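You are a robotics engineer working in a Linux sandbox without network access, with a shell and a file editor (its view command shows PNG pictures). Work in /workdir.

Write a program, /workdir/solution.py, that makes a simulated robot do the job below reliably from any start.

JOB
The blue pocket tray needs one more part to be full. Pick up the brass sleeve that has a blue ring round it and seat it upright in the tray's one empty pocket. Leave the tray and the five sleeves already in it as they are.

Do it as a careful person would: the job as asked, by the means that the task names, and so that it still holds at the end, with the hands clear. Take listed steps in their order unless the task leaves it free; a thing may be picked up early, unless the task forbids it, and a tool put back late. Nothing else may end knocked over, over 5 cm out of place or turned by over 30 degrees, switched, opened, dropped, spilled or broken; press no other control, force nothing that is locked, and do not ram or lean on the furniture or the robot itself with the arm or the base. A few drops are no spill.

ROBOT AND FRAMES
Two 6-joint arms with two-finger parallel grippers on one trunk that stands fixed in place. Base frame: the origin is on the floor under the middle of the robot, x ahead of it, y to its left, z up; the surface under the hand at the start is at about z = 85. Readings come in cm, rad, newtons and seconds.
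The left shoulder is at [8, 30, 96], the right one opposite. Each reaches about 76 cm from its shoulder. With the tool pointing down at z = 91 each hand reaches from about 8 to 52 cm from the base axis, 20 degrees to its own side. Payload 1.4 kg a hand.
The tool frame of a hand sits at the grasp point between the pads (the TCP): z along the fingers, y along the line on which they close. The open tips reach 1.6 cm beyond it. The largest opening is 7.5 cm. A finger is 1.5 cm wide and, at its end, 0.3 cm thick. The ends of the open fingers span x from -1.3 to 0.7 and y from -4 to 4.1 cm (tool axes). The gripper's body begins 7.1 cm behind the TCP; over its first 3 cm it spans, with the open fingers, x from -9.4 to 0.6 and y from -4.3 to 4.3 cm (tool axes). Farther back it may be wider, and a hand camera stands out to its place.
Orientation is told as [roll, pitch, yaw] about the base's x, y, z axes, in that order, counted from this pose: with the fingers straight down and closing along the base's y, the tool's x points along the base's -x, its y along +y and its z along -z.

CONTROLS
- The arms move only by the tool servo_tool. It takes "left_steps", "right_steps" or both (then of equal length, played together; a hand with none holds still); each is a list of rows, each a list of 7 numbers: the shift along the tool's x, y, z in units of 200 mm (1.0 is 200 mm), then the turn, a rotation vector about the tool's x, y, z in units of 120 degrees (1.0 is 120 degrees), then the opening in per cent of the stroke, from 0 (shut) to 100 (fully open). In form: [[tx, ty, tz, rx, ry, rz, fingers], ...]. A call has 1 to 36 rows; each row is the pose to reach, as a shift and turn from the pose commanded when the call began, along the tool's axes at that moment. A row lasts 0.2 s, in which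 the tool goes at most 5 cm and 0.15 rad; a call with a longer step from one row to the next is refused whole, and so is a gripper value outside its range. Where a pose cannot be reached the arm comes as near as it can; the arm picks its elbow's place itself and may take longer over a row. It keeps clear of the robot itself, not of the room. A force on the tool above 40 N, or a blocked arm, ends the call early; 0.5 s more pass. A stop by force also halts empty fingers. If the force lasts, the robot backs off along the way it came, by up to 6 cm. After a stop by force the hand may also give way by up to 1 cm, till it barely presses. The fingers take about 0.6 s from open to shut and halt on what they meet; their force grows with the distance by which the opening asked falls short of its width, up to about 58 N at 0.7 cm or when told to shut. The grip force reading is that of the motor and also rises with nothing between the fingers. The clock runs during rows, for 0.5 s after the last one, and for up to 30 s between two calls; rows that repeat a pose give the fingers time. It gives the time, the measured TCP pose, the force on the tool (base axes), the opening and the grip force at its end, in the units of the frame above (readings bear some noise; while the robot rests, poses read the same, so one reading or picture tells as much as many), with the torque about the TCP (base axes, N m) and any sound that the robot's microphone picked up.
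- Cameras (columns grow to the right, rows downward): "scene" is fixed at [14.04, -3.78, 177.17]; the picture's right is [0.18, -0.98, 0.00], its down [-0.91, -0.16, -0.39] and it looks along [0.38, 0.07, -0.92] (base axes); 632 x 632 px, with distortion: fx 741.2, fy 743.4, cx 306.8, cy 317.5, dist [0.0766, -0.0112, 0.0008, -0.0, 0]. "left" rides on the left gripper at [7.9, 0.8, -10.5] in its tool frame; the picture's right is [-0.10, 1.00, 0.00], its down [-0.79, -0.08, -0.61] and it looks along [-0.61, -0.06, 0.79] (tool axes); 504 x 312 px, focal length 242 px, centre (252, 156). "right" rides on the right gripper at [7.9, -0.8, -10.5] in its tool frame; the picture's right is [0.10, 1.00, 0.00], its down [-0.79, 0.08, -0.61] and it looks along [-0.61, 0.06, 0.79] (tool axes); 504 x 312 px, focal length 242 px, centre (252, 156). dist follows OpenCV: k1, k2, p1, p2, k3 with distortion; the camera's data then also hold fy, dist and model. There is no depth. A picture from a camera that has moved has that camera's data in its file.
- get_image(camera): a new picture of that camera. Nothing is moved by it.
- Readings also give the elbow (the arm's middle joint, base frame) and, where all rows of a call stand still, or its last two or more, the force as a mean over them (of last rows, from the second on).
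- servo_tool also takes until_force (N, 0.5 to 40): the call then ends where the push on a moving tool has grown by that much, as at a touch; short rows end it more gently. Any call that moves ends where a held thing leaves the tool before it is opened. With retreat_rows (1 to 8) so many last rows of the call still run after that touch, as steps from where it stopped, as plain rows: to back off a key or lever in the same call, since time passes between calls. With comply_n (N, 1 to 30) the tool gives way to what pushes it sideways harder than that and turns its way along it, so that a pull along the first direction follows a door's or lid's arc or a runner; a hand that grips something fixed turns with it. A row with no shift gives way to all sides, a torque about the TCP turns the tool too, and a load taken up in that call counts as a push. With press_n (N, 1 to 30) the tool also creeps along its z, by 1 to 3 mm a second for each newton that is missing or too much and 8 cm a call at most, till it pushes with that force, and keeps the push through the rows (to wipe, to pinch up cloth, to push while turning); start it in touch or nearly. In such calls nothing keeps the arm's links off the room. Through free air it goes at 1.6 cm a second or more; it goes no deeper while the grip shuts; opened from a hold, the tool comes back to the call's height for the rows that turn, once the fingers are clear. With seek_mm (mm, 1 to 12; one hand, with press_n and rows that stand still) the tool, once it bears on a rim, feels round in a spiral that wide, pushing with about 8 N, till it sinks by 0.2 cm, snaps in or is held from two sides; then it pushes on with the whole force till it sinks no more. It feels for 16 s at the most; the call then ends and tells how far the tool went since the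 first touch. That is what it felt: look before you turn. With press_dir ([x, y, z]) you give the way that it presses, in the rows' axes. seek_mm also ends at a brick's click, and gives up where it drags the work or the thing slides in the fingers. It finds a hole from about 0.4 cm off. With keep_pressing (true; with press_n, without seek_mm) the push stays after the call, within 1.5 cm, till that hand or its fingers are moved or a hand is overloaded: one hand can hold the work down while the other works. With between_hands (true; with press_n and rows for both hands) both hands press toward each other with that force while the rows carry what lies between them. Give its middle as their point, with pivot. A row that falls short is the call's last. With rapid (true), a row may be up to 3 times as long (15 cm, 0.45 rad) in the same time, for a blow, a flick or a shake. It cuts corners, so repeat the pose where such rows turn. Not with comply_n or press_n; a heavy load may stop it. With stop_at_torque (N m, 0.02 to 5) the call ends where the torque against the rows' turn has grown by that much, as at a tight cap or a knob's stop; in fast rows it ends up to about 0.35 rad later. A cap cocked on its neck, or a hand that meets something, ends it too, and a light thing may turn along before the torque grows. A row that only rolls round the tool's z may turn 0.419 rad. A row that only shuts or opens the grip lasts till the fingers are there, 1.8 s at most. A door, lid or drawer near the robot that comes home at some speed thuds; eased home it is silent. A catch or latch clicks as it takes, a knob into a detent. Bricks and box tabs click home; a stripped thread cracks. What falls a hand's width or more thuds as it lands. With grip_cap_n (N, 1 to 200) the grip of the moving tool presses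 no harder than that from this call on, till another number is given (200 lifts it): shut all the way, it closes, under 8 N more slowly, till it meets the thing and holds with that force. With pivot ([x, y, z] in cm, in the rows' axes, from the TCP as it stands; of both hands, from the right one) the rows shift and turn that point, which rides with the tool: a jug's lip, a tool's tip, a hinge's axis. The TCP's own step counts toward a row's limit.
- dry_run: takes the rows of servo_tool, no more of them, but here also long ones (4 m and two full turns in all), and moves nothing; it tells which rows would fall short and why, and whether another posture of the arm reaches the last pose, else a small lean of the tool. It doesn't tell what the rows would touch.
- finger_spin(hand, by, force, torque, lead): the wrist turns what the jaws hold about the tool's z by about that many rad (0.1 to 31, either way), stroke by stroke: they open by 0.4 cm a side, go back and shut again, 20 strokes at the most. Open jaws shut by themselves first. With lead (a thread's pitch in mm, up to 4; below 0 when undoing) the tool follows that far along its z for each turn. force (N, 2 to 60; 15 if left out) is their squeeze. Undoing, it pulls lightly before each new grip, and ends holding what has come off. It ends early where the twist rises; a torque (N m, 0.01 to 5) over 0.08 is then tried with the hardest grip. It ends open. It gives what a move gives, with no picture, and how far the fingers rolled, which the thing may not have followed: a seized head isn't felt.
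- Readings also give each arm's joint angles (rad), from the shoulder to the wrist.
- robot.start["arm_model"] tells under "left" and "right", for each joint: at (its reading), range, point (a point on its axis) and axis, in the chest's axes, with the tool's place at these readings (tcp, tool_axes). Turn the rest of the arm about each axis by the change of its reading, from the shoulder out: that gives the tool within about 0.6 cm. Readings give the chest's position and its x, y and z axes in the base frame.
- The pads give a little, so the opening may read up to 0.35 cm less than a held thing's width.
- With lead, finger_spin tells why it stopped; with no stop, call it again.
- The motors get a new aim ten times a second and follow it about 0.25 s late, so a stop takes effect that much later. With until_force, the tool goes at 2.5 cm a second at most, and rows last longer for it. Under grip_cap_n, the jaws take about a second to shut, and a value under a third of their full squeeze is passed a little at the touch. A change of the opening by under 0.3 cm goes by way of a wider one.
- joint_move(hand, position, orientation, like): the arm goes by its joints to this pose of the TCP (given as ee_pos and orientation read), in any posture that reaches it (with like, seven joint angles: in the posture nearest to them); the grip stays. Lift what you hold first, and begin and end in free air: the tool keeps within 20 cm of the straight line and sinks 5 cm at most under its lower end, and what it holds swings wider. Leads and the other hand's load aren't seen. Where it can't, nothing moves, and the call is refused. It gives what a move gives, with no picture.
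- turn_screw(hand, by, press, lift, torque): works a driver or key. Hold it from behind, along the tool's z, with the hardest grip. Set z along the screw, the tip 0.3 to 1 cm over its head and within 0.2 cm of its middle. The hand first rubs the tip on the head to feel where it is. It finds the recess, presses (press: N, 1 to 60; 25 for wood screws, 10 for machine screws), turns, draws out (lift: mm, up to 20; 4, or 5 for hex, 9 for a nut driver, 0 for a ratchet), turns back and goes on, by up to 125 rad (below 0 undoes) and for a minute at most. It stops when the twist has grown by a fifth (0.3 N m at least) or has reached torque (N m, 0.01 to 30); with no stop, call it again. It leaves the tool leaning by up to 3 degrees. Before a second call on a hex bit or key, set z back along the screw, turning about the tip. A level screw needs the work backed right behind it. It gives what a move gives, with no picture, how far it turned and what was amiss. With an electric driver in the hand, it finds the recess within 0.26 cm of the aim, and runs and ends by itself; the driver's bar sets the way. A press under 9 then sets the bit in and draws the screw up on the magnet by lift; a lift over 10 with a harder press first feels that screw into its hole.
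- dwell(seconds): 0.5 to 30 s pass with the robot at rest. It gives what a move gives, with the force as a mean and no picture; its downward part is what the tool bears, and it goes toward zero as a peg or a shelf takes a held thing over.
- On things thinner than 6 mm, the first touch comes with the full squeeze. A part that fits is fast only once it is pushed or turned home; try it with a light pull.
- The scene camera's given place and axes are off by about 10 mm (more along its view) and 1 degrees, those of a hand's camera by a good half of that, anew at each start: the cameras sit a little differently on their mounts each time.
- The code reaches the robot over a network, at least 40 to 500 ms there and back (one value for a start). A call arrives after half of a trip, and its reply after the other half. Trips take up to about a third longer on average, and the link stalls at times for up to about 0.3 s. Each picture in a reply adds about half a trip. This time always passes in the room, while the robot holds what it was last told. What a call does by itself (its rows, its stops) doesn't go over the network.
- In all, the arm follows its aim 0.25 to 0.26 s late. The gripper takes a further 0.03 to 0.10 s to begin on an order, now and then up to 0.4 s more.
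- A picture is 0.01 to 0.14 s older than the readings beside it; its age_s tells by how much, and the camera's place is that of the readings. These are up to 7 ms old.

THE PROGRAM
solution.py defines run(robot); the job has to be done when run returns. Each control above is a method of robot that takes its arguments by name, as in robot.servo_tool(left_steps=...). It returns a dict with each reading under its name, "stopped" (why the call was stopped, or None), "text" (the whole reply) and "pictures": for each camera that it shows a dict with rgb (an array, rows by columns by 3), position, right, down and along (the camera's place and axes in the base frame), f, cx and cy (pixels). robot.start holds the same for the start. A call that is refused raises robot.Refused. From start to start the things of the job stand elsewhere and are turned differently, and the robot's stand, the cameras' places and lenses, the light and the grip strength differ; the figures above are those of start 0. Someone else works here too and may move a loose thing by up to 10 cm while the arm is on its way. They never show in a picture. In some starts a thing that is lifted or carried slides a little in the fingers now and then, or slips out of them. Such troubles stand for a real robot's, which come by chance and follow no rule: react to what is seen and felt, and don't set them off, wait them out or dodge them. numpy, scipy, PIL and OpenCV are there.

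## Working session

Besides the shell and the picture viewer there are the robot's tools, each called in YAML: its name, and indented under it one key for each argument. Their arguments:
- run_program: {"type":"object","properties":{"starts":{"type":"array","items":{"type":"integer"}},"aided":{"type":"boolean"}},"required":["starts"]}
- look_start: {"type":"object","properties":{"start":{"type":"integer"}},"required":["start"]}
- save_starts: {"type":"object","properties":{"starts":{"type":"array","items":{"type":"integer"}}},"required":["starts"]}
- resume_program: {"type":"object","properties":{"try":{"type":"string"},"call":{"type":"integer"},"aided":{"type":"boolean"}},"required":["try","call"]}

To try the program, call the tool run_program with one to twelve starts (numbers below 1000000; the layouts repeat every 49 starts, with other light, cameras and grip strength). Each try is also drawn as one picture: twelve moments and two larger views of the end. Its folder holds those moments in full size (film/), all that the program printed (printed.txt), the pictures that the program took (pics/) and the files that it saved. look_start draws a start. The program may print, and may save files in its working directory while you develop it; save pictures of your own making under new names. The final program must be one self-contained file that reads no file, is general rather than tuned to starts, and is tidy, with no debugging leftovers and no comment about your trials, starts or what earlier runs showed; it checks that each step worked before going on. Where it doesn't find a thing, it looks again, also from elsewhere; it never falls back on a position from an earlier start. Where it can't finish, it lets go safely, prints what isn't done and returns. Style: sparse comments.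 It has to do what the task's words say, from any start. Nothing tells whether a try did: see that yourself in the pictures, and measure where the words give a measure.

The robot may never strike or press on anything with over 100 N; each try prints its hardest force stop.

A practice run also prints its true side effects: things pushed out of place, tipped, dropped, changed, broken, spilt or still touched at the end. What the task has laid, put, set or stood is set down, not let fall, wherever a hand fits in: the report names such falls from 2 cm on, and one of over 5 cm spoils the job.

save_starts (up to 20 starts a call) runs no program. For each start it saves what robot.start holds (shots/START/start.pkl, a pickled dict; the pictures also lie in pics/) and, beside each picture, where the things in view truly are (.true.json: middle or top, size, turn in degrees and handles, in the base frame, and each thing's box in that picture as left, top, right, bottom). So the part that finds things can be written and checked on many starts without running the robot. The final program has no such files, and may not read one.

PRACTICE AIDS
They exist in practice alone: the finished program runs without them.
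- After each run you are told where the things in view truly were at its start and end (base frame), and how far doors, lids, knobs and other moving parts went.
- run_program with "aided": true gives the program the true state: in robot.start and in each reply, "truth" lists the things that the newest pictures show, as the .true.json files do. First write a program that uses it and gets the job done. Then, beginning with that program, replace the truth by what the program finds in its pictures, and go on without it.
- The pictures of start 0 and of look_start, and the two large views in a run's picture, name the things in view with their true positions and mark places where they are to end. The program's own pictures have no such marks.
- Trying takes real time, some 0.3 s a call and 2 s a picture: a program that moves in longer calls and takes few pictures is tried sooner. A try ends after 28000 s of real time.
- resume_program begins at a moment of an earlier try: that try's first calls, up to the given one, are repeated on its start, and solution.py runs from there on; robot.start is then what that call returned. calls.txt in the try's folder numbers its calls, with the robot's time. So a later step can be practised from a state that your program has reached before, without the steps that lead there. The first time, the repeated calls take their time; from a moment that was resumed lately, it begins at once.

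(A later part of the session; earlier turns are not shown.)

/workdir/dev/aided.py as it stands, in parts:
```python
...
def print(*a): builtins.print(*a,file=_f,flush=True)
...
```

run_program:
  starts: [35,40,5,6,10,11,13,14]
  aided: true

```text
start 35: the program ran to its end; ended at 88 s after 78 calls; force stops 0; side effects: none; picture: runs/008_start35/film.png
truly, at the start (base frame, cm): blue-ringed brass sleeve middle [76.1, 1.8, 88.2], turned -61.0 degrees; front middle pocket top [60.1, 26.9, 85.6], turned -90.0 degrees; turned brass sleeve middle [60.1, 34.4, 88.9], turned -90.0 degrees; turned brass sleeve middle [60.1, 19.4, 88.9], turned -90.0 degrees; pocket tray middle [64.0, 26.9, 85.8], turned -90.0 degrees; turned brass sleeve middle [67.9, 26.9, 88.9], turned -90.0 degrees; turned brass sleeve middle [67.9, 34.4, 88.9], turned -74.0 degrees; turned brass sleeve middle [67.9, 19.4, 88.9], turned -27.0 degrees; parts scale tare button middle [77.9, 10.4, 86.9], slid to -0.0 (shut 0.0, open 0.2)
truly, at the end (base frame, cm): blue-ringed brass sleeve middle [60.2, 26.9, 88.8], turned -47.0 degrees; front middle pocket top [60.1, 26.9, 85.6], turned -90.0 degrees; turned brass sleeve middle [60.1, 34.4, 88.9], turned -90.0 degrees; turned brass sleeve middle [60.2, 19.6, 88.9], turned -90.0 degrees; pocket tray middle [64.0, 26.9, 85.8], turned -90.0 degrees; turned brass sleeve middle [67.9, 34.4, 88.9], turned -74.0 degrees; turned brass sleeve middle [67.9, 26.9, 88.9], turned -90.0 degrees; turned brass sleeve middle [67.9, 19.4, 88.9], turned -27.0 degrees
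truly, parts that move: parts scale tare button slides from 0 (shut) to 2 (open) mm: -0 at the start, -0 to -0 on the way, -0 at the end; slide back button slides from 0 (shut) to 4 (open) mm: -0 at the start, -0 to -0 on the way, -0 at the end; slide out button slides from 0 (shut) to 4 (open) mm: -0 at the start, -0 to -0 on the way, -0 at the end; ram back button slides from 0 (shut) to 4 (open) mm: -0 at the start, -0 to -0 on the way, -0 at the end; cycle start button slides from 0 (shut) to 4 (open) mm: -0 at the start, -0 to -0 on the way, -0 at the end; ram out button slides from 0 (shut) to 4 (open) mm: -0 at the start, -0 to -0 on the way, -0 at the end; clamp button slides from 0 (shut) to 4 (open) mm: -0 at the start, -0 to -0 on the way, -0 at the end; clamp release button slides from 0 (shut) to 4 (open) mm: -0 at the start, -0 to -0 on the way, -0 at the end

start 40: the program crashed; ended at 19 s after 13 calls; force stops 2, the hardest at 40 N; side effects: none; picture: runs/008_start40/film.png
truly, at the start (base frame, cm): blue-ringed brass sleeve middle [77.0, -9.0, 88.2], turned -83.0 degrees; front middle pocket top [55.1, 16.4, 85.6], turned -90.0 degrees; turned brass sleeve middle [55.1, 23.9, 88.9], turned -90.0 degrees; pocket tray middle [59.0, 16.4, 85.8], turned -90.0 degrees; turned brass sleeve middle [62.9, 23.9, 88.9], turned -74.0 degrees; turned brass sleeve middle [55.1, 8.9, 88.9], turned -90.0 degrees; turned brass sleeve middle [62.9, 16.4, 88.9], turned -90.0 degrees; turned brass sleeve middle [62.9, 8.9, 88.9], turned -27.0 degrees; cleaning cloth middle [81.0, -22.0, 85.3], its own corners [[74.3, -16.1, 85.1], [74.2, -16.7, 85.3], [74.6, -16.6, 85.4], [74.9, -16.2, 85.6]], 27% lying open; parts scale tare button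 middle [72.9, -0.1, 86.9], slid to -0.0 (shut 0.0, open 0.2)
truly, at the end (base frame, cm): blue-ringed brass sleeve middle [77.0, -9.0, 88.2], turned -83.0 degrees; front middle pocket top [55.1, 16.4, 85.6], turned -90.0 degrees; parts scale tare button middle [72.9, -0.1, 86.9], slid to -0.0 (shut 0.0, open 0.2); cleaning cloth middle [81.0, -22.0, 85.3], its own corners [[74.3, -16.1, 85.1], [74.2, -16.7, 85.3], [74.6, -16.6, 85.4], [74.9, -16.2, 85.6]], 27% lying open; parts scale middle [81.5, 5.4, 85.9], turned -90.0 degrees; turned brass sleeve middle [62.9, 8.9, 88.9], turned -27.0 degrees; ram back button middle [97.0, -12.0, 92.2], slid to -0.0 (shut 0.0, open 0.4); ram out button middle [97.0, -19.6, 92.2], slid to -0.0 (shut 0.0, open 0.4); turned brass sleeve middle [55.1, 23.9, 88.9], turned -90.0 degrees; turned brass sleeve middle [55.1, 8.9, 88.9], turned -90.0 degrees; turned brass sleeve middle [62.9, 16.4, 88.9], turned -90.0 degrees; clamp release button middle [102.5, -12.0, 95.8], slid to -0.0 (shut 0.0, open 0.4); feeder emergency stop middle [98.3, -26.8, 95.9], slid to 0.0 (shut 0.0, open 0.8); counter reset button middle [102.5, -19.6, 95.8], slid to -0.0 (shut 0.0, open 0.4); pocket tray middle [59.0, 16.4, 85.8], turned -90.0 degrees; turned brass sleeve middle [62.9, 23.9, 88.9], turned -74.0 degrees
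truly, parts that move: parts scale tare button slides from 0 (shut) to 2 (open) mm: -0 at the start, -0 to -0 on the way, -0 at the end; ram back button slides from 0 (shut) to 4 (open) mm: -0 at the start, -0 to -0 on the way, -0 at the end; ram out button slides from 0 (shut) to 4 (open) mm: -0 at the start, -0 to -0 on the way, -0 at the end; feeder emergency stop slides from 0 (shut) to 8 (open) mm: 0 at the start, 0 to 0 on the way, 0 at the end; counter reset button slides from 0 (shut) to 4 (open) mm: -0 at the start, -0 to -0 on the way, -0 at the end; slide out button slides from 0 (shut) to 4 (open) mm: -0 at the start, -0 to -0 on the way, -0 at the end; slide back button slides from 0 (shut) to 4 (open) mm: -0 at the start, -0 to -0 on the way, -0 at the end; clamp release button slides from 0 (shut) to 4 (open) mm: -0 at the start, -0 to -0 on the way, -0 at the end
Traceback (most recent call last):
  File "solution.py", line 229, in run
    try: job(robot,L,Rt); break
         ~~~^^^^^^^^^^^^
  File "solution.py", line 204, in job
    g,R=pick(a,c)
        ~~~~^^^^^
  File "solution.py", line 182, in pick
    mv(a,g,R,step=.6); c2=snap(a,'at')
    ~~^^^^^^^^^^^^^^^
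  File "solution.py", line 165, in mv
    a.move((p,R),**k); print('   err',(a.pose[0]-p).round(2))
    ~~~~~~^^^^^^^^^^^
  File "solution.py", line 122, in move
    self.play(commands + commands[-1:] * hold, width)
    ~~~~~~~~~^^^^^^^^^^^^^^^^^^^^^^^^^^^^^^^^^^^^^^^^
  File "solution.py", line 147, in play
    raise Trouble(self.reading['stopped'])
<run_path>.Trouble: stopped in row 7 (right hand): the force on the tool passed its limit at 40 N (the readings are from after the stop); the commanded pose is now the measured one

During handling of the above exception, another exception occurred:

Traceback (most recent call last):
  File "solution.py", line 234, in run
    a.load=0; park(a)
              ~~~~^^^
  File "solution.py", line 196, in park
    a.move((np.r_[p[:2],max(p[2],99)],R),(np.array([33,y,101]),tool_axes(0,.5)),step=3.5,width=7.5)
    ~~~~~~^^^^^^^^^^^^^^^^^^^^^^^^^^^^^^^^^^^^^^^^^^^^^^^^^^^^^^^^^^^^^^^^^^^^^^^^^^^^^^^^^^^^^^^^^
  File "solution.py", line 122, in move
    self.play(commands + commands[-1:] * hold, width)
    ~~~~~~~~~^^^^^^^^^^^^^^^^^^^^^^^^^^^^^^^^^^^^^^^^
  File "solution.py", line 147, in play
    raise Trouble(self.reading['stopped'])
<run_path>.Trouble: stopped in row 4 (right hand): the force on the tool passed its limit at 40 N (the readings are from after the stop); the commanded pose is now the measured one

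start 5: the program ran to its end; ended at 63 s after 60 calls; force stops 0; side effects: none; picture: runs/008_start5/film.png
truly, at the start (base frame, cm): blue-ringed brass sleeve middle [66.9, -11.7, 88.2], turned 130.0 degrees; front middle pocket top [51.9, 15.0, 85.6], turned -90.0 degrees; turned brass sleeve middle [51.9, 22.5, 88.9], turned -90.0 degrees; turned brass sleeve middle [59.7, 22.5, 88.9], turned -74.0 degrees; pocket tray middle [55.8, 15.0, 85.8], turned -90.0 degrees; turned brass sleeve middle [59.7, 15.0, 88.9], turned -90.0 degrees; turned brass sleeve middle [51.9, 7.5, 88.9], turned -90.0 degrees; turned brass sleeve middle [59.7, 7.5, 88.9], turned -27.0 degrees; parts scale tare button middle [69.7, -1.5, 86.9], slid to -0.0 (shut 0.0, open 0.2); cleaning cloth middle [81.0, -17.0, 85.3], its own corners [[74.3, -11.1, 85.1], [74.2, -11.7, 85.3], [74.6, -11.6, 85.4], [74.9, -11.2, 85.6]], 27% lying open
truly, at the end (base frame, cm): blue-ringed brass sleeve middle [52.0, 15.0, 88.8], turned -178.0 degrees; front middle pocket top [51.9, 15.0, 85.6], turned -90.0 degrees; turned brass sleeve middle [51.9, 22.5, 88.9], turned -90.0 degrees; turned brass sleeve middle [59.7, 22.5, 88.9], turned -74.0 degrees; pocket tray middle [55.8, 15.0, 85.8], turned -90.0 degrees; turned brass sleeve middle [51.9, 7.5, 88.9], turned -90.0 degrees; turned brass sleeve middle [59.7, 15.0, 88.9], turned -90.0 degrees; turned brass sleeve middle [59.7, 7.5, 88.9], turned -27.0 degrees
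truly, parts that move: parts scale tare button slides from 0 (shut) to 2 (open) mm: -0 at the start, -0 to -0 on the way, -0 at the end; gauge plunger slides from 0 (shut) to 52 (open) mm: -0 at the start, -0 to -0 on the way, -0 at the end; ram back button slides from 0 (shut) to 4 (open) mm: -0 at the start, -0 to -0 on the way, -0 at the end; feeder emergency stop slides from 0 (shut) to 8 (open) mm: 0 at the start, 0 to 0 on the way, 0 at the end; slide out button slides from 0 (shut) to 4 (open) mm: -0 at the start, -0 to -0 on the way, -0 at the end; slide back button slides from 0 (shut) to 4 (open) mm: -0 at the start, -0 to -0 on the way, -0 at the end; clamp release button slides from 0 (shut) to 4 (open) mm: -0 at the start, -0 to -0 on the way, -0 at the end; ram out button slides from 0 (shut) to 4 (open) mm: -0 at the start, -0 to -0 on the way, -0 at the end

start 6: the program ran to its end; ended at 119 s after 78 calls; force stops 0; side effects: none; picture: runs/008_start6/film.png
truly, at the start (base frame, cm): blue-ringed brass sleeve middle [67.8, -2.8, 88.2], turned 73.0 degrees; front middle pocket top [55.1, 21.9, 85.6], turned -90.0 degrees; turned brass sleeve middle [55.1, 29.4, 88.9], turned -90.0 degrees; pocket tray middle [59.0, 21.9, 85.8], turned -90.0 degrees; turned brass sleeve middle [55.1, 14.4, 88.9], turned -90.0 degrees; turned brass sleeve middle [62.9, 29.4, 88.9], turned -74.0 degrees; turned brass sleeve middle [62.9, 21.9, 88.9], turned -90.0 degrees; turned brass sleeve middle [62.9, 14.4, 88.9], turned -27.0 degrees; parts scale tare button middle [72.9, 5.4, 86.9], slid to -0.0 (shut 0.0, open 0.2); cleaning cloth middle [81.0, -17.0, 85.3], its own corners [[74.3, -11.1, 85.1], [74.2, -11.7, 85.3], [74.6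, -11.6, 85.4], [74.9, -11.2, 85.6]], 27% lying open
truly, at the end (base frame, cm): blue-ringed brass sleeve middle [55.2, 21.9, 88.8], turned 109.0 degrees; turned brass sleeve middle [55.1, 29.4, 88.9], turned -90.0 degrees; turned brass sleeve middle [55.1, 14.4, 88.9], turned -90.0 degrees; pocket tray middle [59.0, 21.9, 85.8], turned -90.0 degrees; turned brass sleeve middle [62.9, 29.4, 88.9], turned -74.0 degrees; turned brass sleeve middle [62.9, 21.9, 88.9], turned -90.0 degrees; turned brass sleeve middle [62.9, 14.4, 88.9], turned -27.0 degrees
truly, parts that move: parts scale tare button slides from 0 (shut) to 2 (open) mm: -0 at the start, -0 to -0 on the way, -0 at the end; ram back button slides from 0 (shut) to 4 (open) mm: -0 at the start, -0 to -0 on the way, -0 at the end; ram out button slides from 0 (shut) to 4 (open) mm: -0 at the start, -0 to -0 on the way, -0 at the end; slide out button slides from 0 (shut) to 4 (open) mm: -0 at the start, -0 to -0 on the way, -0 at the end; slide back button slides from 0 (shut) to 4 (open) mm: -0 at the start, -0 to -0 on the way, -0 at the end; feeder emergency stop slides from 0 (shut) to 8 (open) mm: 0 at the start, 0 to 0 on the way, 0 at the end; clamp button slides from 0 (shut) to 4 (open) mm: -0 at the start, -0 to -0 on the way, -0 at the end; counter reset button slides from 0 (shut) to 4 (open) mm: -0 at the start, -0 to -0 on the way, -0 at the end

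start 10: the program ran to its end; ended at 40 s after 37 calls; force stops 0; side effects: none; picture: runs/008_start10/film.png
truly, at the start (base frame, cm): blue-ringed brass sleeve middle [61.1, -2.3, 88.2], turned -90.0 degrees; front middle pocket top [51.5, 20.0, 85.6], turned -90.0 degrees; turned brass sleeve middle [51.5, 27.5, 88.9], turned -90.0 degrees; pocket tray middle [55.4, 20.0, 85.8], turned -90.0 degrees; turned brass sleeve middle [59.3, 27.5, 88.9], turned -74.0 degrees; turned brass sleeve middle [51.5, 12.5, 88.9], turned -90.0 degrees; turned brass sleeve middle [59.3, 20.0, 88.9], turned -90.0 degrees; turned brass sleeve middle [59.3, 12.5, 88.9], turned -27.0 degrees; parts scale tare button middle [69.3, 3.5, 86.9], slid to -0.0 (shut 0.0, open 0.2); parts scale middle [77.9, 9.0, 85.9], turned -90.0 degrees
truly, at the end (base frame, cm): blue-ringed brass sleeve middle [51.6, 20.0, 88.8], turned -61.0 degrees; turned brass sleeve middle [51.5, 27.5, 88.9], turned -90.0 degrees; turned brass sleeve middle [59.3, 27.5, 88.9], turned -74.0 degrees; turned brass sleeve middle [51.5, 12.5, 88.9], turned -90.0 degrees; pocket tray middle [55.4, 20.0, 85.8], turned -90.0 degrees; turned brass sleeve middle [59.3, 20.0, 88.9], turned -90.0 degrees; turned brass sleeve middle [59.3, 12.5, 88.9], turned -27.0 degrees; parts scale tare button middle [69.3, 3.5, 86.9], slid to -0.0 (shut 0.0, open 0.2)
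truly, parts that move: parts scale tare button slides from 0 (shut) to 2 (open) mm: -0 at the start, -0 to -0 on the way, -0 at the end; gauge plunger slides from 0 (shut) to 52 (open) mm: -0 at the start, -0 to -0 on the way, -0 at the end; ram back button slides from 0 (shut) to 4 (open) mm: -0 at the start, -0 to -0 on the way, -0 at the end; slide out button slides from 0 (shut) to 4 (open) mm: -0 at the start, -0 to -0 on the way, -0 at the end; ram out button slides from 0 (shut) to 4 (open) mm: -0 at the start, -0 to -0 on the way, -0 at the end

start 11: the program ran to its end; ended at 99 s after 66 calls; force stops 0; side effects: none; picture: runs/008_start11/film.png
truly, at the start (base frame, cm): blue-ringed brass sleeve middle [60.8, -3.4, 88.2], turned 103.0 degrees; front middle pocket top [60.1, 21.2, 85.6], turned -90.0 degrees; turned brass sleeve middle [60.1, 28.7, 88.9], turned -90.0 degrees; pocket tray middle [64.0, 21.2, 85.8], turned -90.0 degrees; turned brass sleeve middle [60.1, 13.7, 88.9], turned -90.0 degrees; turned brass sleeve middle [67.9, 28.7, 88.9], turned -74.0 degrees; turned brass sleeve middle [67.9, 21.2, 88.9], turned -90.0 degrees; turned brass sleeve middle [67.9, 13.7, 88.9], turned -27.0 degrees
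truly, at the end (base frame, cm): blue-ringed brass sleeve middle [60.2, 21.1, 88.8], turned 134.0 degrees; front middle pocket top [60.1, 21.2, 85.6], turned -90.0 degrees; turned brass sleeve middle [60.1, 28.7, 88.9], turned -90.0 degrees; turned brass sleeve middle [60.1, 13.7, 88.9], turned -90.0 degrees; pocket tray middle [64.0, 21.2, 85.8], turned -90.0 degrees; turned brass sleeve middle [67.9, 28.7, 88.9], turned -74.0 degrees; turned brass sleeve middle [67.9, 21.2, 88.9], turned -90.0 degrees; turned brass sleeve middle [67.9, 13.7, 88.9], turned -27.0 degrees
truly, parts that move: parts scale tare button slides from 0 (shut) to 2 (open) mm: -0 at the start, -0 to -0 on the way, -0 at the end; ram back button slides from 0 (shut) to 4 (open) mm: -0 at the start, -0 to -0 on the way, -0 at the end; slide out button slides from 0 (shut) to 4 (open) mm: -0 at the start, -0 to -0 on the way, -0 at the end; ram out button slides from 0 (shut) to 4 (open) mm: -0 at the start, -0 to -0 on the way, -0 at the end; slide back button slides from 0 (shut) to 4 (open) mm: -0 at the start, -0 to -0 on the way, -0 at the end

start 13: the program ran to its end; ended at 60 s after 60 calls; force stops 0; side effects: none; picture: runs/008_start13/film.png
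truly, at the start (base frame, cm): blue-ringed brass sleeve middle [66.0, 0.6, 88.2], turned 160.0 degrees; front middle pocket top [55.1, 30.3, 85.6], turned -90.0 degrees; turned brass sleeve middle [55.1, 22.8, 88.9], turned -90.0 degrees; turned brass sleeve middle [55.1, 37.8, 88.9], turned -90.0 degrees; pocket tray middle [59.0, 30.3, 85.8], turned -90.0 degrees; turned brass sleeve middle [62.9, 30.3, 88.9], turned -90.0 degrees; turned brass sleeve middle [62.9, 22.8, 88.9], turned -27.0 degrees; turned brass sleeve middle [62.9, 37.8, 88.9], turned -74.0 degrees; parts scale tare button middle [72.9, 13.8, 86.9], slid to -0.0 (shut 0.0, open 0.2); parts scale middle [81.5, 19.3, 85.9], turned -90.0 degrees; cleaning cloth middle [81.0, -17.0, 85.3], its own corners [[74.3, -11.1, 85.1], [74.2, -11.7, 85.3], [74.6, -11.6, 85.4], [74.9, -11.2, 85.6]], 27% lying open
truly, at the end (base frame, cm): blue-ringed brass sleeve middle [55.3, 30.3, 88.8], turned -175.0 degrees; front middle pocket top [55.1, 30.3, 85.6], turned -90.0 degrees; turned brass sleeve middle [55.1, 37.8, 88.9], turned -90.0 degrees; turned brass sleeve middle [55.1, 22.8, 88.9], turned -90.0 degrees; pocket tray middle [59.0, 30.3, 85.8], turned -90.0 degrees; turned brass sleeve middle [62.9, 30.3, 88.9], turned -90.0 degrees; turned brass sleeve middle [62.9, 37.8, 88.9], turned -74.0 degrees; turned brass sleeve middle [62.9, 22.8, 88.9], turned -27.0 degrees; cleaning cloth middle [81.0, -17.0, 85.3], its own corners [[74.3, -11.1, 85.1], [74.2, -11.7, 85.3], [74.6, -11.6, 85.4], [74.9, -11.2, 85.6]], 27% lying open
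truly, parts that move: parts scale tare button slides from 0 (shut) to 2 (open) mm: -0 at the start, -0 to -0 on the way, -0 at the end; slide back button slides from 0 (shut) to 4 (open) mm: -0 at the start, -0 to -0 on the way, -0 at the end; slide out button slides from 0 (shut) to 4 (open) mm: -0 at the start, -0 to -0 on the way, -0 at the end; cycle start button slides from 0 (shut) to 4 (open) mm: -0 at the start, -0 to -0 on the way, -0 at the end; ram back button slides from 0 (shut) to 4 (open) mm: -0 at the start, -0 to -0 on the way, -0 at the end; ram out button slides from 0 (shut) to 4 (open) mm: -0 at the start, -0 to -0 on the way, -0 at the end; clamp release button slides from 0 (shut) to 4 (open) mm: -0 at the start, -0 to -0 on the way, -0 at the end; feeder emergency stop slides from 0 (shut) to 8 (open) mm: 0 at the start, 0 to 0 on the way, 0 at the end

start 14: the program ran to its end; ended at 43 s after 37 calls; force stops 0; side effects: none; picture: runs/008_start14/film.png
truly, at the start (base frame, cm): blue-ringed brass sleeve middle [52.7, 7.2, 88.2], turned 77.0 degrees; front middle pocket top [55.1, 29.3, 85.6], turned -90.0 degrees; turned brass sleeve middle [55.1, 36.8, 88.9], turned -90.0 degrees; turned brass sleeve middle [55.1, 21.8, 88.9], turned -90.0 degrees; pocket tray middle [59.0, 29.3, 85.8], turned -90.0 degrees; turned brass sleeve middle [62.9, 29.3, 88.9], turned -90.0 degrees; turned brass sleeve middle [62.9, 36.8, 88.9], turned -74.0 degrees; turned brass sleeve middle [62.9, 21.8, 88.9], turned -27.0 degrees; parts scale tare button middle [72.9, 12.8, 86.9], slid to -0.0 (shut 0.0, open 0.2); offcut tin middle [76.0, -48.5, 88.0], turned -90.0 degrees; parts scale middle [81.5, 18.3, 85.9], turned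 -90.0 degrees
truly, at the end (base frame, cm): blue-ringed brass sleeve middle [55.0, 29.2, 88.8], turned 111.0 degrees; front middle pocket top [55.1, 29.3, 85.6], turned -90.0 degrees; turned brass sleeve middle [55.1, 36.8, 88.9], turned -90.0 degrees; turned brass sleeve middle [55.1, 21.8, 88.9], turned -90.0 degrees; pocket tray middle [59.0, 29.3, 85.8], turned -90.0 degrees; turned brass sleeve middle [62.9, 29.3, 88.9], turned -90.0 degrees; turned brass sleeve middle [62.9, 36.8, 88.9], turned -74.0 degrees; turned brass sleeve middle [62.9, 21.8, 88.9], turned -27.0 degrees; offcut tin middle [76.0, -48.5, 88.0], turned -90.0 degrees; cleaning cloth middle [81.0, -17.0, 85.3], its own corners [[74.3, -11.1, 85.1], [74.2, -11.7, 85.3], [74.6, -11.6, 85.4], [74.9, -11.2, 85.6]], 27% lying open
truly, parts that move: parts scale tare button slides from 0 (shut) to 2 (open) mm: -0 at the start, -0 to -0 on the way, -0 at the end
```

```bash
cd /workdir; grep "MOVED\|TROUBLE" runs/008_*/trace.txt | cut -c1-250; echo; sed 's/bias.*//' runs/008_start40/trace.txt; echo; sed 's/bias.*//' runs/008_start35/trace.txt | grep -v "^   err" | head -32; echo; sed 's/bias.*//' runs/008_start6/trace.txt | grep -v "^   err" | head -28
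```

```text
runs/008_start11/trace.txt:TROUBLE stopped in row 14 (right hand): the arm was blocked; the commanded pose is now the measured one
runs/008_start35/trace.txt:TROUBLE stopped in row 7 (left hand): the arm was blocked; the commanded pose is now the measured one
runs/008_start40/trace.txt:TROUBLE stopped in row 7 (right hand): the force on the tool passed its limit at 40 N (the readings are from after the stop); the commanded pose is now the measured one
runs/008_start6/trace.txt:TROUBLE stopped in row 6 (right hand): the arm was blocked; the commanded pose is now the measured one

park left 2.9 [ 32.93  31.56 100.79] w 7.49 [([77.0, -9.0, 88.2], 0, [-32.5, -40.7, 32.2])] 
tilt 66
hover right 8.6 [ 67.15 -11.91  98.37] w 7.49 [([77.0, -9.0, 88.2], 0, [5.1, 0.0, 13.5])] 
   err [ 0.16 -0.07  0.55]
pre right 10.6 [ 70.88 -10.93  93.87] w 7.49 [([77.0, -9.0, 88.2], 0, [2.7, 0.1, 8.1])] 
   err [0.38 0.36 2.26]
near right 12.8 [74.93 -9.36 93.58] w 7.49 [([77.0, -9.0, 88.2], 0, [4.2, -0.2, 3.9])] 
TROUBLE stopped in row 7 (right hand): the force on the tool passed its limit at 40 N (the readings are from after the stop); the commanded pose is now the measured one
trouble left 2.9 [ 32.93  31.56 100.79] w 7.49 [([77.0, -9.0, 88.2], 0, [-32.5, -40.7, 32.2])] 
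trouble right 15.7 [75.57 -9.49 91.86] w 7.49 [([77.0, -9.0, 88.2], 0, [2.8, 0.1, 2.8])] 

park left 2.6 [ 32.9   31.5  101.02] w 7.5 [([76.1, 1.8, 88.2], 0, [-31.7, -29.8, 32.0])] 
tilt 71
hover left 7.7 [66.46  5.37 98.41] w 7.5 [([76.1, 1.8, 88.2], 0, [6.3, 0.3, 13.0])] 
pre left 9.4 [69.87  4.37 93.53] w 7.5 [([76.1, 1.8, 88.2], 0, [2.9, -0.1, 8.1])] 
near left 11.2 [73.57  2.58 91.67] w 7.5 [([76.1, 1.8, 88.2], 0, [2.4, 0.2, 3.6])] 
at left 12.9 [75.08  2.27 92.24] w 7.5 [([76.1, 1.8, 88.2], 0, [3.5, -0.1, 2.3])] 
shut left 14.8 [75.07  2.08 91.3 ] w 5.34 [([76.2, 1.7, 88.3], 2, [2.5, 0.1, 2.1])] 
TROUBLE stopped in row 7 (left hand): the arm was blocked; the commanded pose is now the measured one
trouble left 17.6 [72.98  2.72 91.45] w 5.34 [([74.5, 2.5, 88.3], 2, [2.3, 0.4, 2.6])] 
trouble right 0.0 [ 39.94 -30.15  88.45] w 7.5 [([74.5, 2.4, 88.2], 0, [-34.6, 32.5, 0.7])] 
trouble left 22.2 [ 32.98  31.62 100.93] w 7.5 [([74.5, 2.4, 88.2], 0, [-30.0, -29.0, 31.6])] 
park left 26.6 [ 33.07  31.57 100.67] w 7.5 [([74.5, 2.4, 88.2], 0, [-30.6, -29.2, 30.5])] 
tilt 65
hover left 31.4 [65.21  5.65 98.69] w 7.5 [([74.5, 2.4, 88.2], 0, [5.5, 0.5, 13.3])] 
pre left 33.0 [68.41  4.88 93.26] w 7.5 [([74.5, 2.4, 88.2], 0, [1.9, -0.1, 8.1])] 
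near left 34.8 [72.21  3.2  91.65] w 7.5 [([74.5, 2.4, 88.2], 0, [2.1, 0.1, 3.6])] 
at left 36.6 [73.42  2.82 90.14] w 7.5 [([74.5, 2.4, 88.2], 0, [1.3, 0.0, 1.9])] 
shut left 38.3 [73.5   2.72 90.45] w 5.34 [([74.5, 2.4, 88.3], 2, [1.5, 0.1, 1.8])] 
lift left 40.5 [71.44  3.48 91.23] w 5.34 [([72.7, 3.2, 88.6], 5, [1.7, 0.2, 2.4])] 
carried left 42.9 [57.62  2.63 91.63] w 5.34 [([58.9, 2.5, 89.2], 5, [1.6, 0.5, 2.2])] 
down left 44.5 [58.15  2.45 90.42] w 5.34 [([59.5, 2.2, 88.3], 2, [1.4, 0.4, 2.1])] 
unloaded left 46.3 [58.11  2.41 90.17] w 5.34 [([59.6, 2.2, 88.3], 2, [1.1, 0.5, 2.1])] 
open left 48.9 [58.12  2.45 90.27] w 7.5 [([59.6, 2.2, 88.2], 0, [1.3, 0.5, 2.2])] 
back left 51.9 [54.19  4.44 96.97] w 7.5 [([59.6, 2.2, 88.2], 0, [5.3, 0.6, 9.1])] 
staged left 51.9 [54.19  4.44 96.97] w 7.5 [([59.6, 2.2, 88.2], 0, [5.3, 0.6, 9.1])] 
tilt 35
hover left 54.6 [51.6   6.42 97.58] w 7.5 [([59.6, 2.2, 88.2], 0, [-2.1, -0.1, 12.9])] 
pre left 56.2 [54.75  4.7  92.75] w 7.5 [([59.6, 2.2, 88.2], 0, [-1.9, 0.0, 6.8])] 
near left 58.0 [58.19  2.93 90.86] w 7.5 [([59.6, 2.2, 88.2], 0, [0.2, 0.0, 3.1])] 
at left 59.8 [59.55  2.1  89.71] w 7.5 [([59.6, 2.2, 88.2], 0, [0.9, 0.1, 1.2])] 
shut left 61.6 [59.47  1.99 89.77] w 5.32 [([59.6, 2.2, 88.2], 1, [0.9, 0.3, 1.3])] 
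lift left 63.6 [58.88  2.29 93.42] w 5.32 [([58.9, 2.6, 91.6], 1, [1.1, 0.3, 1.4])] 

park left 2.8 [ 32.96  31.52 101.13] w 7.51 [([67.8, -2.8, 88.2], 0, [-24.1, -34.5, 28.1])] 
tilt 51
hover right 8.5 [59.36 -6.61 97.95] w 7.51 [([67.8, -2.8, 88.2], 0, [1.7, 0.1, 13.3])] 
pre right 10.9 [62.57 -5.18 93.14] w 7.51 [([67.8, -2.8, 88.2], 0, [0.3, 0.0, 7.6])] 
near right 13.5 [66.24 -3.44 91.31] w 7.51 [([67.8, -2.8, 88.2], 0, [1.4, -0.0, 3.3])] 
at right 16.2 [67.53 -3.06 89.91] w 7.51 [([67.8, -2.8, 88.2], 0, [1.1, 0.1, 1.4])] 
shut right 18.8 [67.67 -2.61 89.75] w 5.33 [([68.0, -3.0, 88.2], 1, [1.1, -0.5, 1.1])] 
TROUBLE stopped in row 6 (right hand): the arm was blocked; the commanded pose is now the measured one
trouble left 2.8 [ 32.96  31.52 101.13] w 7.51 [([65.7, -4.0, 88.3], 2, [-22.3, -35.7, 27.0])] 
trouble right 22.3 [65.91 -3.24 89.98] w 5.33 [([65.7, -4.0, 88.3], 2, [1.6, -0.6, 0.8])] 
trouble left 24.5 [ 33.    31.45 100.58] w 7.51 [([65.7, -4.0, 88.2], 0, [-23.1, -35.6, 26.1])] 
park left 32.0 [ 33.02  31.61 101.2 ] w 7.51 [([65.7, -4.0, 88.2], 0, [-22.1, -35.9, 27.0])] 
tilt 46
hover right 37.0 [57.88 -7.15 98.89] w 7.51 [([65.7, -4.0, 88.2], 0, [2.7, -0.2, 13.3])] 
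pre right 39.4 [61.45 -5.78 93.97] w 7.51 [([65.7, -4.0, 88.2], 0, [1.4, -0.0, 7.3])] 
near right 42.0 [65.21 -4.12 92.21] w 7.51 [([65.7, -4.0, 88.2], 0, [2.7, -0.1, 3.0])] 
at right 44.6 [66.42 -3.55 91.05] w 7.51 [([65.7, -4.0, 88.2], 0, [2.7, -0.1, 1.2])] 
shut right 47.2 [66.4  -3.47 91.04] w 5.33 [([65.8, -4.3, 88.2], 0, [2.7, -0.5, 1.2])] 
lift right 50.0 [65.95 -3.53 93.76] w 5.33 [([65.4, -4.5, 90.4], 0, [3.1, -0.7, 1.5])] 
carried right 53.2 [54.64  2.6  93.06] w 5.33 [([54.3, 1.5, 89.9], 1, [3.0, -0.7, 1.4])] 
down right 55.9 [55.12  2.72 91.22] w 5.33 [([54.8, 1.8, 88.2], 1, [2.8, -0.6, 1.3])] 
unloaded right 58.5 [55.23  3.04 90.98] w 5.33 [([55.1, 2.0, 88.2], 0, [2.6, -0.8, 1.2])] 
open right 61.1 [55.48  3.19 91.21] w 7.51 [([55.1, 2.0, 88.2], 0, [3.0, -0.7, 1.1])] 
back right 64.9 [52.48  1.12 99.02] w 7.51 [([55.1, 2.0, 88.2], 0, [7.2, -0.5, 8.5])] 
staged left 32.0 [ 33.02  31.61 101.2 ] w 7.51 [([55.1, 2.0, 88.2], 0, [-12.9, -29.8, 21.9])] 
tilt 35
hover left 73.6 [47.21  6.43 97.52] w 7.51 [([55.1, 2.0, 88.2], 0, [-2.2, 0.1, 12.8])] 
pre left 76.0 [50.44  4.88 92.77] w 7.51 [([55.1, 2.0, 88.2], 0, [-1.9, -0.2, 6.9])] 
```

```bash
cd /workdir; head -c 700 runs/008_start40/calls.txt; echo; python3 - <<'E'
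import pickle,numpy as np
for s,n in((40,7),(6,15),(35,8),(11,8)):
    st,L=pickle.load(open(f'runs/008_start{s}/log.pkl','rb'))
    print(s)
    for tag,side,rd,r in L[1:n]:
        if tag in('park',): continue
        print(' ',tag,side,rd[side+'_ee_pos'],np.degrees(rd[side+'_orientation']).round(1),np.array(rd[side+'_joint angles'])[[0,1,3,4,5,6]],rd[side+'_contact_force'])
E
grep -A1 -B1 "^at right\|^near right" runs/008_start6/trace.txt | head -12 | sed 's/w 7.*bias//'; sed 's/w 7.*bias//' runs/008_start40/trace.txt | sed -n 3,7p
```

```text
1 2.9 s servo_tool
2 3.1 s get_image
3 8.6 s servo_tool
4 8.9 s get_image
5 10.6 s servo_tool
6 10.9 s get_image
7 12.8 s servo_tool
8 13.1 s get_image
9 15.7 s servo_tool
10 16.0 s get_image
11 17.5 s servo_tool
12 17.8 s get_image
13 19.4 s servo_tool

40
  hover right [67.15, -11.91, 98.37] [  0.  -66.   16.3] [0.288 0.688 1.292 0.01  1.573 0.002] [-5.4, -2.0, 0.1]
  pre right [70.88, -10.93, 93.87] [  0.4 -66.8  16.3] [ 0.284  0.894  1.124 -0.042  1.566  0.   ] [-7.9, -3.7, -0.4]
  near right [74.93, -9.36, 93.58] [ -0.1 -68.6  16.7] [0.291 1.138 0.698 0.108 1.574 0.   ] [-16.9, -5.1, 0.6]
  trouble left [32.93, 31.56, 100.79] [ -0.1 -28.7   0.2] [-0.07  -0.3    2.002  0.939  1.538 -0.058] [2.6, -1.3, 1.5]
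  trouble right [75.57, -9.49, 91.86] [  0.  -67.7  16.7] [ 0.286  1.216  0.597  0.147  1.567 -0.002] [-13.2, -3.9, -5.0]
6
  hover right [59.36, -6.61, 97.95] [ -0.1 -50.9  23.7] [0.414 0.613 1.241 0.398 1.573 0.   ] [-3.5, -2.0, -0.2]
  pre right [62.57, -5.18, 93.14] [  0.4 -51.2  23.5] [0.412 0.791 1.136 0.321 1.566 0.   ] [-6.8, -3.0, 0.1]
  near right [66.24, -3.44, 91.31] [  0.  -51.3  23.8] [0.415 1.028 0.777 0.442 1.571 0.   ] [0.9, 0.2, 0.9]
  at right [67.53, -3.06, 89.91] [  0.1 -50.7  23.6] [0.412 1.162 0.565 0.529 1.569 0.   ] [-15.3, -5.6, -1.0]
  shut right [67.67, -2.61, 89.75] [  0.  -51.4  24.2] [ 0.417  1.166  0.572  0.506  1.566 -0.003] [2.1, 1.7, 0.7]
  trouble left [32.96, 31.52, 101.13] [  0.  -28.9   0.3] [-0.065 -0.3    1.988  0.949  1.543 -0.052] [2.9, -1.2, 2.5]
  trouble right [65.91, -3.24, 89.98] [ -0.1 -45.6  24.2] [ 0.419  1.222  0.394  0.731  1.571 -0.002] [0.0, 0.6, -1.8]
  trouble left [33.0, 31.45, 100.58] [  0.  -27.6   0.2] [-0.063 -0.279  1.99   0.951  1.543 -0.052] [-1.5, 0.5, 0.2]
  hover right [57.88, -7.15, 98.89] [ -0.6 -49.8  24.1] [ 0.417  0.557  1.279  0.436  1.58  -0.002] [-6.4, -3.1, -2.5]
  pre right [61.45, -5.78, 93.97] [ -0.2 -49.3  23.5] [0.412 0.752 1.152 0.377 1.574 0.002] [-6.0, -2.2, -1.4]
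  near right [65.21, -4.12, 92.21] [ -0.1 -49.3  23.6] [0.412 0.99  0.794 0.497 1.573 0.   ] [-8.7, -4.0, -0.7]
  at right [66.42, -3.55, 91.05] [  0.2 -49.   23.6] [0.412 1.103 0.618 0.564 1.567 0.   ] [-8.1, -4.1, -0.9]
  shut right [66.4, -3.47, 91.04] [  0.4 -48.8  23.7] [ 0.412  1.115  0.593  0.581  1.562 -0.002] [6.6, 3.5, 3.3]
35
  hover left [66.46, 5.37, 98.41] [ -0.3 -71.1 -21.8] [ 0.386  0.719  1.314 -0.133  1.571  0.002] [-6.2, 3.1, -0.7]
  pre left [69.87, 4.37, 93.53] [  0.1 -71.2 -22. ] [ 0.38   0.927  1.141 -0.168  1.569 -0.002] [-7.0, 3.0, 1.1]
  near left [73.57, 2.58, 91.67] [ -0.2 -71.3 -21.8] [ 0.386  1.185  0.721 -0.009  1.573  0.002] [-5.9, 2.7, -0.1]
  at left [75.08, 2.27, 92.24] [ -0.1 -72.5 -21.7] [0.382 1.337 0.414 0.127 1.571 0.   ] [-13.2, 4.3, 3.6]
  shut left [75.07, 2.08, 91.3] [ -0.9 -71.9 -21.6] [0.38  1.365 0.386 0.138 1.559 0.002] [3.2, -1.4, 2.4]
  trouble left [72.98, 2.72, 91.45] [ -1.7 -67.4 -21. ] [0.384 1.201 0.644 0.12  1.557 0.007] [2.6, -1.3, -0.4]
  trouble right [39.94, -30.15, 88.45] [ 0.1 -0.6  0.1] [-0.005  0.468  1.627  1.038  1.569 -0.005] [-0.6, -0.6, -0.1]
11
  hover right [52.62, -7.19, 97.75] [ -0.2 -35.9  26.1] [0.457 0.567 1.185 0.763 1.576 0.   ] [-4.4, -3.0, -0.6]
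  pre right [55.99, -5.95, 92.79] [  0.4 -36.1  25.5] [0.447 0.731 1.112 0.668 1.566 0.002] [-3.3, -1.3, -1.4]
  near right [59.67, -3.9, 91.36] [  0.  -36.7  26. ] [ 0.452  0.967  0.752  0.78   1.569 -0.002] [2.8, 2.4, 2.8]
  at right [60.77, -3.53, 89.92] [  0.2 -35.9  25.6] [0.45  1.084 0.583 0.848 1.569 0.003] [4.1, 3.0, 2.9]
  shut right [61.01, -3.79, 89.87] [ -1.1 -36.3  25.9] [ 0.45   1.079  0.597  0.833  1.588 -0.002] [-6.1, -3.2, -0.2]
  lift right [59.74, -4.57, 91.24] [ -1.4 -32.2  26. ] [ 0.449  1.168  0.34   1.072  1.592 -0.005] [8.8, 3.6, -4.9]
  carried right [58.41, 1.41, 92.52] [ -1.  -37.4  31.2] [0.545 1.112 0.436 0.941 1.587 0.   ] [-2.6, -2.1, -6.3]
   err [0.09 0.09 0.29]
near right 13.5 [66.24 -3.44 91.31]  [[1, -2, 7, -2, 1, 0], [0, 0, 0, 0, 0, 0]]
   err [ 0.   -0.14 -0.11]
at right 16.2 [67.53 -3.06 89.91]  [[2, -4, 12, -6, 2, 0], [0, 0, 0, 0, 0, 0]]
shut right 18.8 [67.67 -2.61 89.75] w 5.33 [([68.0, -3.0, 88.2], 1, [1.1, -0.5, 1.1])] bias [[2, -4, 12, -6, 2, 0], [0, 0, 0, 0, 0, 0]]
--
   err [0.93 0.5  1.29]
near right 42.0 [65.21 -4.12 92.21]  [[3, 13, 0, 18, 2, -2], [0, 0, 0, 0, 0, 0]]
   err [0.77 0.47 1.13]
at right 44.6 [66.42 -3.55 91.05]  [[3, 17, -4, 24, 3, -2], [0, 0, 0, 0, 0, 0]]
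shut right 47.2 [66.4  -3.47 91.04] w 5.33 [([65.8, -4.3, 88.2], 0, [2.7, -0.5, 1.2])] bias [[3, 17, -4, 24, 3, -2], [0, 0, 0, 0, 0, 0]]
hover right 8.6 [ 67.15 -11.91  98.37]  [[0, 3, -6, 2, -1, -1], [0, 0, 0, 0, 0, 0]]
   err [ 0.16 -0.07  0.55]
pre right 10.6 [ 70.88 -10.93  93.87]  [[1, 6, -6, 6, 1, -1], [0, 0, 0, 0, 0, 0]]
   err [0.38 0.36 2.26]
near right 12.8 [74.93 -9.36 93.58]  [[0, 12, 0, 10, 0, -1], [0, 0, 0, 0, 0, 0]]
```

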